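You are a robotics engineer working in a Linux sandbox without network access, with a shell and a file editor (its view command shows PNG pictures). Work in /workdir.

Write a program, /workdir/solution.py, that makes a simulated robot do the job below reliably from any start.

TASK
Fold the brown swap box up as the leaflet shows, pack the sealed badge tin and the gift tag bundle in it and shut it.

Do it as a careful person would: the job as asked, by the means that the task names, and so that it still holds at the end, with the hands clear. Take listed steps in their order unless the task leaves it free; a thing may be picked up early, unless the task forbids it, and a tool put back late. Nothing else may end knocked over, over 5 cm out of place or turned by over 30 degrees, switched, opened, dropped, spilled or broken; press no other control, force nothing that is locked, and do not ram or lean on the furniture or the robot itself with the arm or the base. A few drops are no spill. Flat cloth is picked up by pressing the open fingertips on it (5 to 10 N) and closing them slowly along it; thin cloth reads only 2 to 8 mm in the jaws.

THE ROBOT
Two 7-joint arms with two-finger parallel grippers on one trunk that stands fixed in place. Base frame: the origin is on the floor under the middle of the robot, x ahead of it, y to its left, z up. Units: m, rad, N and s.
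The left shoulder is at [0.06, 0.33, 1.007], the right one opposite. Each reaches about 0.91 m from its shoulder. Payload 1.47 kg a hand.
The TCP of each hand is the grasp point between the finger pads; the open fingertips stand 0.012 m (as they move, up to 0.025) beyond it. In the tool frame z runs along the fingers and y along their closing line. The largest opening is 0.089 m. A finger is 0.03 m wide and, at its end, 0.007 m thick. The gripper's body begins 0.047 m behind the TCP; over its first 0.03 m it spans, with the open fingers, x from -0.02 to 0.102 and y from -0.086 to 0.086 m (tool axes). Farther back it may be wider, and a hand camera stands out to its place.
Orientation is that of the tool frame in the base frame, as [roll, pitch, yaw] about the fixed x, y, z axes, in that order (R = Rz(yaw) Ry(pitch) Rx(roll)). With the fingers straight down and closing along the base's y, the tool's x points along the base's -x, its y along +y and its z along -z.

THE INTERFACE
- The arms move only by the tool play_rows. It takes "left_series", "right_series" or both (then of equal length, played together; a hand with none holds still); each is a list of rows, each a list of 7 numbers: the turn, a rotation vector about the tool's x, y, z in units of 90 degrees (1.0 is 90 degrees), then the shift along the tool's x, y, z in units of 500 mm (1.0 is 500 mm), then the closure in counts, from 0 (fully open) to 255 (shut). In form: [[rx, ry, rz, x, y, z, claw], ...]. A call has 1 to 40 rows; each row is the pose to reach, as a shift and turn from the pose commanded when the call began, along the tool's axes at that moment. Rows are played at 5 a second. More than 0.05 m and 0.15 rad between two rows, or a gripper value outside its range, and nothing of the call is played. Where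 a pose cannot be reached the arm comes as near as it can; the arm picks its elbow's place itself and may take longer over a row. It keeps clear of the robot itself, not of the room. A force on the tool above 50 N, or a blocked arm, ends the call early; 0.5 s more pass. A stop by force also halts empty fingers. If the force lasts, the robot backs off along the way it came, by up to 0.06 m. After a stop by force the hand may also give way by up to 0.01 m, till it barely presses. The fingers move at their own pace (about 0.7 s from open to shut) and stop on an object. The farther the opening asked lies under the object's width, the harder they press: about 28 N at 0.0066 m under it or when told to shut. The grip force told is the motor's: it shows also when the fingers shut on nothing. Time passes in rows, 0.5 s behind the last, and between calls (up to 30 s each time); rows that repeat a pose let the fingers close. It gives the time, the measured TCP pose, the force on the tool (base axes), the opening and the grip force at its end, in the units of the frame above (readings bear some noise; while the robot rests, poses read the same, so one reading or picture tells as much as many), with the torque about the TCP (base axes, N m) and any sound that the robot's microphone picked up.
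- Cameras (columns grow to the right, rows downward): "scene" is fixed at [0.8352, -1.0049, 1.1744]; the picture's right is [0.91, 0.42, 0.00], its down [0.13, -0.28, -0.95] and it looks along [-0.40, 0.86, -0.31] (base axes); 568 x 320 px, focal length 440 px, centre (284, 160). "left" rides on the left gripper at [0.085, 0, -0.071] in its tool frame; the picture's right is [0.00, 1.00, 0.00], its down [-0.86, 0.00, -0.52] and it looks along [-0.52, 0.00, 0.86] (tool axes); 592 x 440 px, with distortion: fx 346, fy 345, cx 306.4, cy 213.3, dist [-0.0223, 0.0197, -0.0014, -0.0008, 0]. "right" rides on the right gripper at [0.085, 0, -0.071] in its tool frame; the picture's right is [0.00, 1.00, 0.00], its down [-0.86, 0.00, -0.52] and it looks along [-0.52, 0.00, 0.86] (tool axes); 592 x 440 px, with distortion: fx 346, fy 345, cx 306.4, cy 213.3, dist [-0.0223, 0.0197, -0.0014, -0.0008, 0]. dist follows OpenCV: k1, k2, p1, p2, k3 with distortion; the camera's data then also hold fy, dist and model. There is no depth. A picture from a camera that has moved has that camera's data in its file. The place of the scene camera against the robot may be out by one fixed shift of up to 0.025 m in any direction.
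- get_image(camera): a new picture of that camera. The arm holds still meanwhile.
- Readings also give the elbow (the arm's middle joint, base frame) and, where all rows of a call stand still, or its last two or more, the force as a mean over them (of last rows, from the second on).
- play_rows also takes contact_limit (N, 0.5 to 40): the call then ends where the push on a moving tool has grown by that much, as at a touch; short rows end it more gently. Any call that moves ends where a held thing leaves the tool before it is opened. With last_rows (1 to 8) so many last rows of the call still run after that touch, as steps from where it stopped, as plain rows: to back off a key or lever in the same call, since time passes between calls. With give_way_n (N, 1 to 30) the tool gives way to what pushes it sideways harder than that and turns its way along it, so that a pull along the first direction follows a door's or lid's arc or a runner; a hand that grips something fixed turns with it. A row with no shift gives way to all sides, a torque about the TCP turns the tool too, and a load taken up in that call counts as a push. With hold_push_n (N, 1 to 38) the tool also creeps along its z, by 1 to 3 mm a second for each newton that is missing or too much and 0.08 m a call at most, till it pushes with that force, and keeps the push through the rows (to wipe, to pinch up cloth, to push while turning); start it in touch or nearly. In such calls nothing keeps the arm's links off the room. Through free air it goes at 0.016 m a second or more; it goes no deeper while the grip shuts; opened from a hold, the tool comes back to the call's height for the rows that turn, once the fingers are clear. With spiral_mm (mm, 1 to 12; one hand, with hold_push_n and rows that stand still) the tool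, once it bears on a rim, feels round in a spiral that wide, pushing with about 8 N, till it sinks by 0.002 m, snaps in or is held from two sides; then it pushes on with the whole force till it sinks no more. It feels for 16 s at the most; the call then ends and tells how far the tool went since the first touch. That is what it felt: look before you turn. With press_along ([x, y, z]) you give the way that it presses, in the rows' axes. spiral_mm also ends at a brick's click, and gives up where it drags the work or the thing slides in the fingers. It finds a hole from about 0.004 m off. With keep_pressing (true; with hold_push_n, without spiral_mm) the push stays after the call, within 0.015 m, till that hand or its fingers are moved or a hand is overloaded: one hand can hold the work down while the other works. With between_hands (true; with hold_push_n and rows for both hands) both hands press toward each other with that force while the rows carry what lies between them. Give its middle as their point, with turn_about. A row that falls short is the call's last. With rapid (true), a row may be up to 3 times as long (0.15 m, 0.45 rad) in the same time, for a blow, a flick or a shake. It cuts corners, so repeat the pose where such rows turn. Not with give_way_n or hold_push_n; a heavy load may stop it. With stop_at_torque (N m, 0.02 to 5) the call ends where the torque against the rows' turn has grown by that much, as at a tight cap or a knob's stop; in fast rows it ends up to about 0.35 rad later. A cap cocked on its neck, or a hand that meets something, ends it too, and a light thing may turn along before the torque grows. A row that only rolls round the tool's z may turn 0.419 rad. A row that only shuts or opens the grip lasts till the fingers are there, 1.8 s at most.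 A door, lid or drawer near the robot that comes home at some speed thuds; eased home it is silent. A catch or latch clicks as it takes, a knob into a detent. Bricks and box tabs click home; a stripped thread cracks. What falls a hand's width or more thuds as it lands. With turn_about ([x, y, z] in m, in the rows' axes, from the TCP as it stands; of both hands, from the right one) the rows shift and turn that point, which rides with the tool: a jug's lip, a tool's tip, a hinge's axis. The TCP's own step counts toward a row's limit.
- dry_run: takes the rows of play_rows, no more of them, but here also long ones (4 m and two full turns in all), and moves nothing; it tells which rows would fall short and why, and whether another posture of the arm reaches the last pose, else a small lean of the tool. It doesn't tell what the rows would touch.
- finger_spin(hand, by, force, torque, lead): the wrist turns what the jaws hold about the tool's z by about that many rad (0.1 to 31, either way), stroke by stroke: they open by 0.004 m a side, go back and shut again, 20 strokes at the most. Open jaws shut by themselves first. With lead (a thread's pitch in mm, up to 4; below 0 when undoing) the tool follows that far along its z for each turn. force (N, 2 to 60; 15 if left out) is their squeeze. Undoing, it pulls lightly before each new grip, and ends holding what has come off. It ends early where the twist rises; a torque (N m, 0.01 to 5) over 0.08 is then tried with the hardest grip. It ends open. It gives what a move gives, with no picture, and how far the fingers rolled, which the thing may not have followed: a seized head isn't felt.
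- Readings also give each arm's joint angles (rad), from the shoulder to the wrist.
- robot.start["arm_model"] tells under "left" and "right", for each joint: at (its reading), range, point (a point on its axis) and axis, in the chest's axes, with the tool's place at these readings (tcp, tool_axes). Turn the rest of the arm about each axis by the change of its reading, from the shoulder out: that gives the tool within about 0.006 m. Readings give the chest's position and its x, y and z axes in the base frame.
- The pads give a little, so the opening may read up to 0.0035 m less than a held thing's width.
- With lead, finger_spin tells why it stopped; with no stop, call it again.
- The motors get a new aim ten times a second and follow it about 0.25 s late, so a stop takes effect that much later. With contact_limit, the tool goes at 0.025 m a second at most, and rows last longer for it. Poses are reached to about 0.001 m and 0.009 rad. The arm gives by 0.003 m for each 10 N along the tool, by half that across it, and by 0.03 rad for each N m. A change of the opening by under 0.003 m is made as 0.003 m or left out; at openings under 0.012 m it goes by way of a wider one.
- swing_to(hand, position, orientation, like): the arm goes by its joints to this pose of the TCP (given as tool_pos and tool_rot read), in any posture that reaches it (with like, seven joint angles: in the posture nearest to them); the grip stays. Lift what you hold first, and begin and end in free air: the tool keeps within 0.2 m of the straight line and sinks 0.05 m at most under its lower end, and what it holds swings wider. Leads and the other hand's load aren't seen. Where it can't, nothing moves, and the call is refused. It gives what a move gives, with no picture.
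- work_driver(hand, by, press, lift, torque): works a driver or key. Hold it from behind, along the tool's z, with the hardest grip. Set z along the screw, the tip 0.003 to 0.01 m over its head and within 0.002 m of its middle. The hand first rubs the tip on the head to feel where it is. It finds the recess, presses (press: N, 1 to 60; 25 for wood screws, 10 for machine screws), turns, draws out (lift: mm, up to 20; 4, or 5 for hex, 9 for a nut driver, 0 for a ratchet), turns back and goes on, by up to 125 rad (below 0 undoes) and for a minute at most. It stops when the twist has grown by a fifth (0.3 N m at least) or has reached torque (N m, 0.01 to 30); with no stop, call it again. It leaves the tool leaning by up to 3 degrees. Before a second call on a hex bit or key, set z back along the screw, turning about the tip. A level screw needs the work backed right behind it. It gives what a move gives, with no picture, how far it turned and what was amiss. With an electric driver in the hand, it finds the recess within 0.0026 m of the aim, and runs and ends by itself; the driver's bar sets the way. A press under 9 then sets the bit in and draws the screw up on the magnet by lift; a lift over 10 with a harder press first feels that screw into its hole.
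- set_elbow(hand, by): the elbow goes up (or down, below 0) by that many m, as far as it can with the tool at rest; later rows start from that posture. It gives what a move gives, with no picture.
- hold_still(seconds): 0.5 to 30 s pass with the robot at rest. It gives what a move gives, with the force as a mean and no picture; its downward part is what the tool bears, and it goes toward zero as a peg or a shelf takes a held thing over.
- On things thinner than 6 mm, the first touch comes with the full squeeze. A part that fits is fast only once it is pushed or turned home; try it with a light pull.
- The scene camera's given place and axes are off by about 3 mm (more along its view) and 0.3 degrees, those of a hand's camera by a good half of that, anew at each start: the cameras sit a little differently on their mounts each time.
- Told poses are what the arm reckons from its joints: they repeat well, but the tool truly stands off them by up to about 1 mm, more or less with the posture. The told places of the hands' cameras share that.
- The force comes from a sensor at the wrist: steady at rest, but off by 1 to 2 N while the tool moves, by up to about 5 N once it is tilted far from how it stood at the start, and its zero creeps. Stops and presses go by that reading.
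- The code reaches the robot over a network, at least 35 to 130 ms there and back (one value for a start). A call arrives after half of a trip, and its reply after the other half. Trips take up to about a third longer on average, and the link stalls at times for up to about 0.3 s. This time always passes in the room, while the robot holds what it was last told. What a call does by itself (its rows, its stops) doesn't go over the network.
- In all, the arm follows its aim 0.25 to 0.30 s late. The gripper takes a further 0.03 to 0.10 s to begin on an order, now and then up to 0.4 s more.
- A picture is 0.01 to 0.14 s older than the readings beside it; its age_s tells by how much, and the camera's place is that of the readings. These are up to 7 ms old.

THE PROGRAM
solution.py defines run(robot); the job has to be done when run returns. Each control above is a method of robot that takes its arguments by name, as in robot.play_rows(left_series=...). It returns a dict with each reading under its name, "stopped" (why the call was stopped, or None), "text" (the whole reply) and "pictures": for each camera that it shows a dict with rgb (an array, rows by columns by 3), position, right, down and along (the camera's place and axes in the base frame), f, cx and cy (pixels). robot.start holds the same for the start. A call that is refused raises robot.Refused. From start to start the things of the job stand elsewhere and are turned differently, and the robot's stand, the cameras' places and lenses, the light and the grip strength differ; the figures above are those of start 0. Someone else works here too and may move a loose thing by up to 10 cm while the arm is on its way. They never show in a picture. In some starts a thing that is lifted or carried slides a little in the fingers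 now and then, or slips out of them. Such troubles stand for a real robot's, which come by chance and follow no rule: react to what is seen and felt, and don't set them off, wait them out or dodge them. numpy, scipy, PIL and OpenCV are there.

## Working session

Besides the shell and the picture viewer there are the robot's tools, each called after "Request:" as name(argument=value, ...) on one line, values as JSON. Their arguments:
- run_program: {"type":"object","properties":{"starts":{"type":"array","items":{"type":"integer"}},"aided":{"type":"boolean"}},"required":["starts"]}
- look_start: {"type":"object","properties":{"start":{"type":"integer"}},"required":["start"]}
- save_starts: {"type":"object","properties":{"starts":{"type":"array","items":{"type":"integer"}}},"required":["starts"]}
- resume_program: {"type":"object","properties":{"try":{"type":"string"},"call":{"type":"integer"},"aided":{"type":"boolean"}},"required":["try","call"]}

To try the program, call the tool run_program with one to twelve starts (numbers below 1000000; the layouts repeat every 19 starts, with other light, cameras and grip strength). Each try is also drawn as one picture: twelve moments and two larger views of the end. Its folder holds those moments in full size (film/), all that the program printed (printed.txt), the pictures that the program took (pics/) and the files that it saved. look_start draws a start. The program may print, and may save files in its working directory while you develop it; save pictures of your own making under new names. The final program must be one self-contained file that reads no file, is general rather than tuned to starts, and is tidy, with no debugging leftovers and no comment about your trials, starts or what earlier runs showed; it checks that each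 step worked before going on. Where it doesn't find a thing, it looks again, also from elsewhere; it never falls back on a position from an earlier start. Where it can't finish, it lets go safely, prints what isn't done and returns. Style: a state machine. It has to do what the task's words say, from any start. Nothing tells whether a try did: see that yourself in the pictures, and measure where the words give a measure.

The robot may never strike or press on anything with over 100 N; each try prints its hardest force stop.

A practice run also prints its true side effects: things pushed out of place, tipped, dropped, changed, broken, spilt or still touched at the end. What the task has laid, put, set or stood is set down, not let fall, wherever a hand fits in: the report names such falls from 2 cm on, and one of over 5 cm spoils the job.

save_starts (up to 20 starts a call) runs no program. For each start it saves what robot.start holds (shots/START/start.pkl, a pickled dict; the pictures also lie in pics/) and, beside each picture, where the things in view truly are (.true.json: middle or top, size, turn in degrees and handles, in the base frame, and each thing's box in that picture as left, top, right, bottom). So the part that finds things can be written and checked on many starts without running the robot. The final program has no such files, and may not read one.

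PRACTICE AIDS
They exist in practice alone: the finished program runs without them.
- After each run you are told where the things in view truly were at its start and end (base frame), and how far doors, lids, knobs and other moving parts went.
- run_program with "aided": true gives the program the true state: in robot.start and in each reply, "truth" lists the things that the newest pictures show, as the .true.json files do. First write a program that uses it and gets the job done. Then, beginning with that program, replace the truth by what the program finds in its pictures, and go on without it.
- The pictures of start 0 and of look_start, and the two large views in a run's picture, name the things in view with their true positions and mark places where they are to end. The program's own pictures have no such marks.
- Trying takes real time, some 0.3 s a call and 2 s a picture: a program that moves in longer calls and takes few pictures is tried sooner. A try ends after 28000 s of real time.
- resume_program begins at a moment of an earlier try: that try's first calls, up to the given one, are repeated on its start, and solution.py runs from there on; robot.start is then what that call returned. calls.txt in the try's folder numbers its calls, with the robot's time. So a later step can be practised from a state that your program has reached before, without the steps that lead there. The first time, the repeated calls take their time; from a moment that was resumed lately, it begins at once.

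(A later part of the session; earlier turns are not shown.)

Request:
resume_program(try="051_start10", call=294, aided=true)

```text
start 10: the program ran to its end; ended at 517 s after 41 calls; force stops 0; side effects: none; picture: runs/057_start10/film.png
truly, at the start (base frame, m): brown swap box middle [0.553, 0.015, 0.736], turned -22.0 degrees; sealed badge tin middle [0.817, 0.031, 0.743], turned -119.0 degrees; brown swap box inside top [0.554, 0.016, 0.738], turned -22.0 degrees; gift tag bundle middle [0.451, 0.208, 0.743], turned -78.0 degrees; brown swap box left lid wing middle [0.544, 0.228, 0.736], turned to 0.0 degrees (shut 90.0, open 0.0); brown swap box left back ear middle [0.499, 0.142, 0.736], turned to 0.0 degrees (shut 90.0, open 0.0); brown swap box inner wall middle [0.498, -0.122, 0.736], turned to 0.0 degrees (shut 90.0, open 0.0); brown swap box wall top middle [0.507, -0.099, 0.736], turned to 0.0 degrees (shut 90.0, open 0.0); brown swap box front wall middle [0.517, -0.076, 0.736], turned to -0.0 degrees (shut 90.0, open 0.0); brown swap box lid middle [0.625, 0.192, 0.736], turned to 0.0 degrees (shut 90.0, open 0.0); brown swap box lid flap middle [0.658, 0.274, 0.736], turned to 0.0 degrees (shut 90.0, open 0.0); brown swap box left front ear middle [0.425, -0.042, 0.736], turned to -0.0 degrees (shut 90.0, open 0.0); brown swap box back wall middle [0.59, 0.106, 0.736], turned to -0.0 degrees (shut 90.0, open 0.0); brown swap box right front ear middle [0.607, -0.115, 0.736], turned to -0.0 degrees (shut 90.0, open 0.0); brown swap box left side middle [0.462, 0.051, 0.736], turned to 0.0 degrees (shut 90.0, open 0.0); tape measure case middle [0.319, 0.007, 0.771], turned -30.0 degrees
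truly, at the end (base frame, m): brown swap box middle [0.517, -0.002, 0.736], turned -7.0 degrees; sealed badge tin middle [0.817, 0.031, 0.743], turned -119.0 degrees; brown swap box inside top [0.517, 0.0, 0.738], turned -7.0 degrees; gift tag bundle middle [0.451, 0.208, 0.743], turned -78.0 degrees; brown swap box wall top middle [0.509, -0.075, 0.78], turned to 82.5 degrees (shut 90.0, open 0.0); brown swap box front wall middle [0.508, -0.078, 0.758], turned to 89.4 degrees (shut 90.0, open 0.0); brown swap box inner wall middle [0.509, -0.071, 0.759], turned to 96.4 degrees (shut 90.0, open 0.0); brown swap box lid flap middle [0.51, -0.067, 0.756], turned to 84.2 degrees (shut 90.0, open 0.0); brown swap box lid middle [0.518, 0.005, 0.776], turned to 95.4 degrees (shut 90.0, open 0.0); brown swap box back wall middle [0.526, 0.075, 0.758], turned to 87.3 degrees (shut 90.0, open 0.0); brown swap box right back ear middle [0.578, 0.065, 0.758], turned to 89.6 degrees (shut 90.0, open 0.0); brown swap box left back ear middle [0.474, 0.077, 0.758], turned to 89.6 degrees (shut 90.0, open 0.0); brown swap box right lid wing middle [0.588, -0.005, 0.76], turned to 93.6 degrees (shut 90.0, open 0.0); brown swap box left lid wing middle [0.447, 0.011, 0.76], turned to 91.7 degrees (shut 90.0, open 0.0); brown swap box left side middle [0.441, 0.007, 0.758], turned to 89.6 degrees (shut 90.0, open 0.0); brown swap box right side middle [0.593, -0.011, 0.758], turned to 89.6 degrees (shut 90.0, open 0.0)
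truly, parts that move: brown swap box left lid wing turns from 90 (shut) to 0 (open) degrees: 0 at the start, 0 to 91.8 on the way, 91.7 at the end; brown swap box left back ear turns from 90 (shut) to 0 (open) degrees: 0 at the start, 0 to 90.1 on the way, 89.6 at the end; brown swap box inner wall turns from 90 (shut) to 0 (open) degrees: 0 at the start, 0 to 96.4 on the way, 96.4 at the end; brown swap box wall top turns from 90 (shut) to 0 (open) degrees: 0 at the start, 0 to 84.3 on the way, 82.5 at the end; brown swap box front wall turns from 90 (shut) to 0 (open) degrees: -0 at the start, -0 to 89.5 on the way, 89.4 at the end; brown swap box lid turns from 90 (shut) to 0 (open) degrees: 0 at the start, 0 to 95.4 on the way, 95.4 at the end; brown swap box lid flap turns from 90 (shut) to 0 (open) degrees: 0 at the start, 0 to 106.6 on the way, 84.2 at the end; brown swap box left front ear turns from 90 (shut) to 0 (open) degrees: -0 at the start, -0 to -0 on the way, -0 at the end
F hold [0.9, -67.2, 49.3] F [-2.2, -0.4, 9.7] d [0.0, 0.0, 0.0] BW=36 LID=9 LW=92 RW=94 FL=48 |518,1,-7
up [0.8, 52.0, 91.7] F [0.5, 1.4, 1.7] d [0.8, -0.3, 1.2] BW=91 LID=29 LW=92 RW=94 FL=46 |518,1,-7
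90 45 [0.8, 42.6, 83.5] F [1.3, 2.1, 0.7] d [0.7, 1.2, 1.5] BW=91 LID=42 LW=92 RW=94 FL=46 |518,1,-7
90 58 [1.0, 31.8, 77.4] F [-0.4, 2.3, 0.9] d [0.9, 0.6, 1.4] BW=91 LID=55 LW=92 RW=94 FL=46 |518,1,-7
90 68 [0.9, 25.9, 70.8] F [-0.0, 0.9, 1.6] d [0.7, -0.1, 2.2] BW=91 LID=64 LW=92 RW=94 FL=46 |518,1,-7
F off [0.9, 26.4, 70.5] F [-0.2, 0.8, 1.5] d [0.8, 0.4, 1.8] BW=91 LID=64 LW=92 RW=94 FL=43 |518,1,-7
blade [-0.2, -125.7, 59.6] F [0.5, -0.2, 0.3] d [-0.4, 0.2, 0.4] BW=91 LID=64 LW=92 RW=94 FL=43 |518,0,-7
blade -88 [0.3, -103.1, 58.8] F [0.3, -0.5, 0.9] d [0.1, 0.8, 0.6] BW=91 LID=64 LW=92 RW=94 FL=43 |518,0,-7
   K [-0.1  0.5  1.1]
blade -80 [0.3, -95.5, 54.1] F [0.3, -0.7, 0.1] d [0.1, 0.4, -0.1] BW=90 LID=64 LW=92 RW=94 FL=44 |518,0,-7
   K [-0.2  0.6  1.4]
blade -72 [0.5, -88.6, 52.7] F [0.7, -3.3, -0.8] d [0.3, -0.7, 0.5] BW=90 LID=62 LW=92 RW=94 FL=61 |518,0,-7
   K [-2.3  3.3  5.4]
blade -66 [0.5, -83.3, 51.2] F [1.3, -4.3, -1.3] d [0.4, -1.4, 0.0] BW=90 LID=61 LW=92 RW=94 FL=72 |518,0,-7
   K [-3.3  4.4  7.1]
blade -61 [-0.0, -78.6, 50.4] F [1.3, -4.6, -1.9] d [-0.2, -1.7, -0.8] BW=90 LID=60 LW=92 RW=94 FL=82 |518,0,-7
   K [-3.6  5.   8.6]
73 [2.6, 27.1, 72.4] F [-5.6, 6.4, 14.4] d [2.5, 2.9, 8.0] BW=91 LID=61 LW=92 RW=94 FL=84 |519,0,-7
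77 [3.2, 25.3, 68.0] F [-1.4, 3.3, 10.3] d [3.1, 2.0, 6.9] BW=91 LID=66 LW=92 RW=94 FL=98 |520,0,-7
81 [3.1, 23.8, 62.0] F [0.2, 1.8, 5.8] d [3.0, 1.4, 4.3] BW=90 LID=74 LW=92 RW=94 FL=107 |520,0,-7
85 [3.2, 23.9, 59.5] F [0.3, 2.2, 7.0] d [3.1, 1.9, 5.3] BW=89 LID=78 LW=92 RW=94 FL=107 |520,0,-7
F away [1.1, 23.0, 56.4] F [0.6, 1.1, 3.0] d [1.0, 1.1, 2.2] BW=87 LID=84 LW=92 RW=94 FL=92 |518,-1,-7
90 [1.1, 21.3, 51.2] F [-0.8, 0.6, 3.1] d [1.1, -0.2, 1.6] BW=87 LID=90 LW=92 RW=94 FL=89 |518,-3,-7
95 [1.1, 20.8, 48.4] F [-1.2, 0.8, 4.8] d [1.1, -0.8, 3.2] BW=87 LID=92 LW=92 RW=94 FL=87 |518,-3,-7
100 [1.1, 20.4, 45.6] F [-1.7, 0.1, 7.8] d [1.1, -1.5, 4.6] BW=88 LID=95 LW=92 RW=94 FL=85 |518,-3,-7
up [0.9, 22.0, 58.0] F [-0.1, 0.1, -0.3] d [0.9, 0.5, 0.4] BW=87 LID=95 LW=92 RW=94 FL=84 |517,-2,-7
up [0.8, 21.8, 130.3] F [-0.2, 0.1, -0.3] d [0.7, 0.3, 0.7] BW=87 LID=95 LW=92 RW=94 FL=84 |517,-2,-7
later [0.8, 21.8, 130.4] F [-0.1, -0.2, 0.1] d [0.8, 0.3, 0.8] BW=87 LID=95 LW=92 RW=94 FL=84 |517,-2,-7
```

```bash
cd /workdir/dev; ls; wc -l *.py | tail -60
```

```text
base.py
e1.py
e10.py
e11.py
e12.py
e13.py
e14.py
e15.py
e16.py
e17.py
e18.py
e19.py
e2.py
e20.py
e21.py
e22.py
e23.py
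e24.py
e25.py
e26.py
e27.py
e28.py
e29.py
e3.py
e30.py
e31.py
e32.py
e33.py
e34.py
e35.py
e36.py
e37.py
e38.py
e39.py
e4.py
e40.py
e41.py
e42.py
e43.py
e5.py
e6.py
e7.py
e8.py
e9.py
kin.py
lab.py
lay.py
mk.sh
show.py
sk.py
t1.py
t2.py
vis.py
   95 base.py
   18 e1.py
   14 e10.py
   11 e11.py
    7 e12.py
   23 e13.py
   23 e14.py
   23 e15.py
   16 e16.py
   10 e17.py
   21 e18.py
    5 e19.py
   22 e2.py
    6 e20.py
   23 e21.py
   13 e22.py
    8 e23.py
    8 e24.py
    5 e25.py
   13 e26.py
   26 e27.py
   29 e28.py
   13 e29.py
   34 e3.py
   10 e30.py
    6 e31.py
   13 e32.py
   21 e33.py
   31 e34.py
   17 e35.py
   28 e36.py
   21 e37.py
   16 e38.py
   14 e39.py
   41 e4.py
   27 e40.py
    8 e41.py
   12 e42.py
   27 e43.py
   43 e5.py
   39 e6.py
   30 e7.py
   17 e8.py
   18 e9.py
   44 kin.py
   47 lab.py
   11 lay.py
   27 show.py
  264 sk.py
   15 t1.py
   20 t2.py
   18 vis.py
 1351 total
```

```bash
cd /workdir/dev; cat base.py kin.py lab.py
```

```text
import numpy as np, cv2, json, pickle, time
from scipy.spatial.transform import Rotation as Rot, Slerp
HANDS=('left','right')
Z=np.array([0,0,1.0])
def unit(v):
    v=np.asarray(v,float); return v/np.linalg.norm(v)
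def frame(z,y):
    z=unit(z); y=np.asarray(y,float); y=unit(y-z*(y@z)); return np.column_stack([np.cross(y,z),y,z])
def rpy(R): return [float(a) for a in Rot.from_matrix(R).as_euler('xyz')]
def rot(axis,deg): return Rot.from_rotvec(unit(axis)*np.radians(deg)).as_matrix()
def rv(R): return Rot.from_matrix(R).as_rotvec()
CAM_P=np.array([0.085,0,-0.071]); CAM_R=np.array([[0,1,0],[-0.8552,0,-0.5182],[-0.5182,0,0.8552]]).T
def cam_pose(eye,target,down):
    a=unit(np.array(target)-np.array(eye)); d=np.array(down,float); d=unit(d-a*(d@a)); r=np.cross(d,a)
    R=np.column_stack([r,d,a])@CAM_R.T
    return np.array(eye)-R@CAM_P,R
def counts(w): return float(np.clip(255*(1-w/0.0887),0,255))
class Rig:
    def __init__(s,robot):
        s.r=robot; s.last=robot.start; s.cmd={}; s.claw={}
        for h in HANDS:
            s.sync(h); s.claw[h]=counts(s.last[h+'_width'])
            if s.claw[h]>245: s.claw[h]=255
    def meas(s,h): return np.array(s.last[h+'_tool_pos']),Rot.from_euler('xyz',s.last[h+'_tool_rot']).as_matrix()
    def force(s,h): return np.array(s.last[h+'_wrist_force'])
    def sync(s,h): s.cmd[h]=s.meas(h)
    def swing(s,h,p,R,**k):
        s.last=s.r.swing_to(hand=h,position=[float(a) for a in p],orientation=rpy(R),**k); s.sync(h); return s.last
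    def rows(s,h,poses):
        p0,R0=s.cmd[h]
        return [[float(a) for a in rv(R0.T@R)/(np.pi/2)]+[float(a) for a in R0.T@(p-p0)/0.5]+[float(c)] for p,R,c in poses]
    def play(s,paths,step=0.03,turn=0.13,**k):
        """paths: {hand: [(p,R[,claw]),...]} equal length"""
        n=len(next(iter(paths.values())))
        cur={h:(s.cmd[h][0],s.cmd[h][1],s.claw[h]) for h in paths}
        out={h:[] for h in paths}
        for i in range(n):
            nxt={h:(np.array(paths[h][i][0],float),paths[h][i][1],paths[h][i][2] if len(paths[h][i])>2 else cur[h][2]) for h in paths}
            m=max(max(np.linalg.norm(nxt[h][0]-cur[h][0])/step,np.linalg.norm(rv(cur[h][1].T@nxt[h][1]))/turn) for h in paths)
            m=max(1,int(np.ceil(m-1e-6)))
            for h in paths:
                w=rv(cur[h][1].T@nxt[h][1])
                for j in range(1,m+1):
                    t=j/m
                    out[h].append((cur[h][0]+(nxt[h][0]-cur[h][0])*t,cur[h][1]@Rot.from_rotvec(w*t).as_matrix(),cur[h][2]+(nxt[h][2]-cur[h][2])*t))
            cur=nxt
        N=len(next(iter(out.values())))
        for a in range(0,N,40):
            args={h+'_series':s.rows(h,out[h][a:a+40]) for h in paths}
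            s.last=s.r.play_rows(**args,**k)
            for h in paths:
                e=out[h][a:a+40][-1]; s.cmd[h]=(e[0],e[1]); s.claw[h]=e[2]
            short='out of reach' in s.last['text']
            if s.last['stopped'] and 'as much as was asked' in s.last['stopped'] and not short:
                for h in paths: s.sync(h)
                break
            if s.last['stopped'] or short:
                print('  !!',(s.last['stopped'] or '')[:60],*[l for l in s.last['text'].split('\n') if 'out of reach' in l])
                for h in paths: s.sync(h)
                break
        return s.last
    def go(s,h,p,R=None,claw=None,**k):
        return s.play({h:[(p,s.cmd[h][1] if R is None else R,s.claw[h] if claw is None else claw)]},**k)
    def grip(s,h,c): return s.go(h,s.cmd[h][0],claw=c)
    def pic(s,c):
        r=s.r.get_image(camera=c); s.truth=r.get('truth'); return r['pictures'][c]

TZ=0.735
def tip_len(w):
    """how far the fingertips stand beyond the TCP at opening w"""
    y=0.035465-(0.0887-w)/2
    return 0.012+np.sqrt(0.055**2-y*y)-0.042039
SHORT={'left side':'LS','right side':'RS','left front ear':'LFE','right front ear':'RFE','left back ear':'LBE','right back ear':'RBE','front wall':'FW','wall top':'WT','inner wall':'IW','back wall':'BW','lid':'LID','left lid wing':'LW','right lid wing':'RW','lid flap':'FL'}
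HIDE=set()
def angles(truth):
    T={t['name']:t for t in truth}
    o=' '.join(f"{SHORT[n]}={T['brown swap box '+n]['now']:.0f}" for n in SHORT if SHORT[n] not in HIDE and 'brown swap box '+n in T and abs(T['brown swap box '+n]['now'])>0.5)
    b=T.get('brown swap box')
    return o+(f" |{b['centre'][0]*1000:.0f},{b['centre'][1]*1000:.0f},{b['yaw']:.0f}"+(f" tilt {b['tilt']} z {b['centre'][2]}" if b['tilt'] else '') if b else '')
def true_pose(truth):
    T={t['name']:t for t in truth}
    b=T['brown swap box']; c=np.array(b['centre']); a=np.radians(b['yaw'])
    loc={'left side':(-76.5,0),'right side':(76.5,0),'front wall':(0,-76.5),'back wall':(0,76.5)}
    A=[(0,0)];B=[c[:2]]
    for n,l in loc.items():
        if 'brown swap box '+n in T: A.append(l);B.append(T['brown swap box '+n]['pivot'][:2])
    A=np.array(A)/1000;B=np.array(B); ma=A.mean(0);mb=B.mean(0)
    if len(A)>=4:
        a0=A-ma;b0=B-mb; a2=np.arctan2((a0[:,0]*b0[:,1]-a0[:,1]*b0[:,0]).sum(),(a0*b0).sum()); a+=0.5*((a2-a+np.pi)%(2*np.pi)-np.pi)
    R=rot(Z,np.degrees(a)); o=mb-R[:2,:2]@ma
    return np.array([o[0],o[1],TZ]),R
def press(g,h,n,rows=8,d=None,**k):
    p,R=g.cmd[h]; d=-Z if d is None else d
    g.play({h:[(p,R)]*rows},hold_push_n=n,keep_pressing=True,press_along=[float(a) for a in R.T@d],**k); g.sync(h)
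    return g.last
class Arm:
    """Kinematics of one arm, for many poses at once."""
    def __init__(s,start,hand):
        m=start['arm_model'][hand]
        C=np.array(start['chest axes']).T; c=np.array(start['chest position'])
        s.at=np.array(m['at']); s.lo,s.hi=np.array(m['range']).T
        s.point=np.array(m['point'])@C.T+c
        ax=np.array(m['axis'])@C.T; s.axis=ax/np.linalg.norm(ax,axis=1)[:,None]
        s.tcp=C@np.array(m['tcp'])+c
        s.R0=Rot.from_matrix(C@np.array(m['tool_axes']).T).as_matrix()
        s.shoulder=s.point[0]
        s.K=np.array([np.cross(np.eye(3),a) for a in s.axis]); s.K2=s.K@s.K
        s.sign=np.sign(s.axis[0][2])
    def fk(s,q):
        q=np.atleast_2d(q); n=len(q); R=np.tile(np.eye(3),(n,1,1)); t=np.zeros((n,3))
        P=np.empty((n,7,3)); A=np.empty((n,7,3)); d=q-s.at; sn=np.sin(d); cs=1-np.cos(d)
        for j in range(7):
            P[:,j]=R@s.point[j]+t; A[:,j]=R@s.axis[j]
            R=R@(np.eye(3)+sn[:,j,None,None]*s.K[j]+cs[:,j,None,None]*s.K2[j])
            t=P[:,j]-R@s.point[j]
        return R@s.tcp+t,R@s.R0,P,A
    def seed(s,p,R):
        """An elbow-up posture pointing at each pose, with the wrist rolled to suit."""
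        d=p-0.2*R[:,:,2]-s.shoulder; r=np.hypot(d[:,0],d[:,1]); az=np.arctan2(d[:,1],d[:,0])
        q=np.zeros((len(p),7)); q[:,0]=s.sign*az
        q[:,1]=np.interp(r,[0.25,0.45,0.6,0.72],[-0.5,0.2,0.7,1.25]); q[:,3]=np.interp(r,[0.25,0.45,0.6,0.72],[2.7,2.0,1.3,0.5])
        q[:,5]=np.pi-q[:,3]-q[:,1]
        _,Rs,_,A=s.fk(q)
        M=Rs.transpose(0,2,1)@R
        roll=np.arctan2(M[:,1,0]-M[:,0,1],M[:,0,0]+M[:,1,1])
        q[:,6]=np.clip(roll*np.sign((A[:,6]*Rs[:,:,2]).sum(1)),s.lo[6],s.hi[6])
        return q
    def ik(s,p,R,q=None,iters=30):
        p=np.atleast_2d(p); R=np.reshape(R,(-1,3,3)); q=s.seed(p,R) if q is None else np.array(np.broadcast_to(q,(len(p),7)))
        for it in range(iters+1):
            pc,Rc,P,A=s.fk(q)
            e=np.hstack([p-pc,0.25*Rot.from_matrix(R@Rc.transpose(0,2,1)).as_rotvec()])
            err=np.linalg.norm(e,axis=1)
            if it==iters or err.max()<1e-4: break
            J=np.concatenate([np.cross(A,pc[:,None]-P),0.25*A],2).transpose(0,2,1)
            dq=(J.transpose(0,2,1)@np.linalg.solve(J@J.transpose(0,2,1)+4e-4*np.eye(6),e[:,:,None]))[:,:,0]
            dq*=np.minimum(1,0.4/np.maximum(np.abs(dq).max(1),1e-9))[:,None]
            q=np.clip(q+dq,s.lo+0.03,s.hi-0.03)
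        return q,err
class Lab(Rig):
    def __init__(s,robot):
        super().__init__(robot)
        st=robot.start if 'arm_model' in robot.start else pickle.load(open('/workdir/shots/10/start.pkl','rb'))
        s.arm={h:Arm(st,h) for h in HANDS}
    def locate(s,cam='scene'):
        if cam: s.pic(cam); T=s.truth
        else: T=s.last['truth']
        s.o,s.B=true_pose(T); s.ex,s.ey=s.B[:,0],s.B[:,1]
    def W(s,v): return s.o+s.B@np.array(v,float)/1000
    def pose(s,tip,z,y,w=0.0,finger=0,cam=None):
        """tip (mm, box frame) of the middle (finger=0) or of the pad on the -y side (finger=-1); z,y tool axes in box frame; cam: side the camera should be on"""
        R=s.B@frame(z,y); p=s.W(tip)-R[:,2]*tip_len(w)-finger*R[:,1]*w/2
        if cam is not None and R[:,0]@(s.B@np.array(cam,float))<0: R=R@np.diag([-1.,-1,1])
        return p,R,counts(w)
    def tip(s,h,toward=None):
        p,R=s.meas(h); w=s.last[h+'_width']; p=p+R[:,2]*tip_len(w)
        if toward is not None: p=p+np.sign(R[:,1]@(s.B@np.array(toward,float)))*R[:,1]*w/2
        return s.B.T@(p-s.o)*1000
    def st(s,tag,h,toward=None):
        print(tag,np.round(s.tip(h,toward),1).tolist(),'F',np.round(s.B.T@s.force(h),1).tolist(),'d',np.round(s.B.T@(s.meas(h)[0]-s.cmd[h][0])*1000,1).tolist(),angles(s.last['truth']),flush=True)
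        snd=[l for l in s.last['text'].split('\n') if 'sound' in l or 'click' in l or 'heard' in l]
        if snd: print('   SOUND',snd)
    def approach(s,h,pose,up=0.09,gap=0.0):
        p,R,c=pose
        q,e=s.arm[h].ik(p,R)
        if e[0]>1e-3: print('IK fails',h,e,q)
        q2,e=s.arm[h].ik(p+Z*up,R,q[0])
        if s.cmd[h][0][2]<p[2]+up-0.02: s.go(h,[*s.cmd[h][0][:2],p[2]+up])
        s.swing(h,p+Z*up,R,like=[float(a) for a in q2[0]])
        s.go(h,p+Z*gap,R,c)
    def hold(s,h,pose,n):
        p,R,c=pose; s.approach(h,pose,gap=0.007)
        s.go(h,p-Z*0.005,step=0.002,contact_limit=3); press(s,h,n,rows=10)
    def push(s,h,path,n,d,**k):
        R=s.cmd[h][1]; s.play({h:path},hold_push_n=n,press_along=[float(a) for a in R.T@d],**k); s.sync(h)
    def park(s,h):
        sg=1 if h=='left' else -1
        p=s.cmd[h][0]; s.go(h,[p[0],p[1],max(p[2],0.88)])
        R=frame(-Z,[sg,0,0]); R=R if R[1,0]*sg<0 else R@np.diag([-1.,-1,1])
        p=np.array([0.4,sg*0.36,0.98]); q,e=s.arm[h].ik(p,R); s.swing(h,p,R,like=[float(a) for a in q[0]])
def lean(d,deg):
    d=unit(d); return -Z*np.cos(np.radians(deg))-d*np.sin(np.radians(deg))
X=np.array([1.,0,0]); Y=np.array([0,1.,0])
def ang(g,*names):
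    T={t['name']:t for t in g.last['truth']}; inv={v:k for k,v in SHORT.items()}
    return [T.get('brown swap box '+inv[n],{}).get('now',np.nan) for n in names]
```

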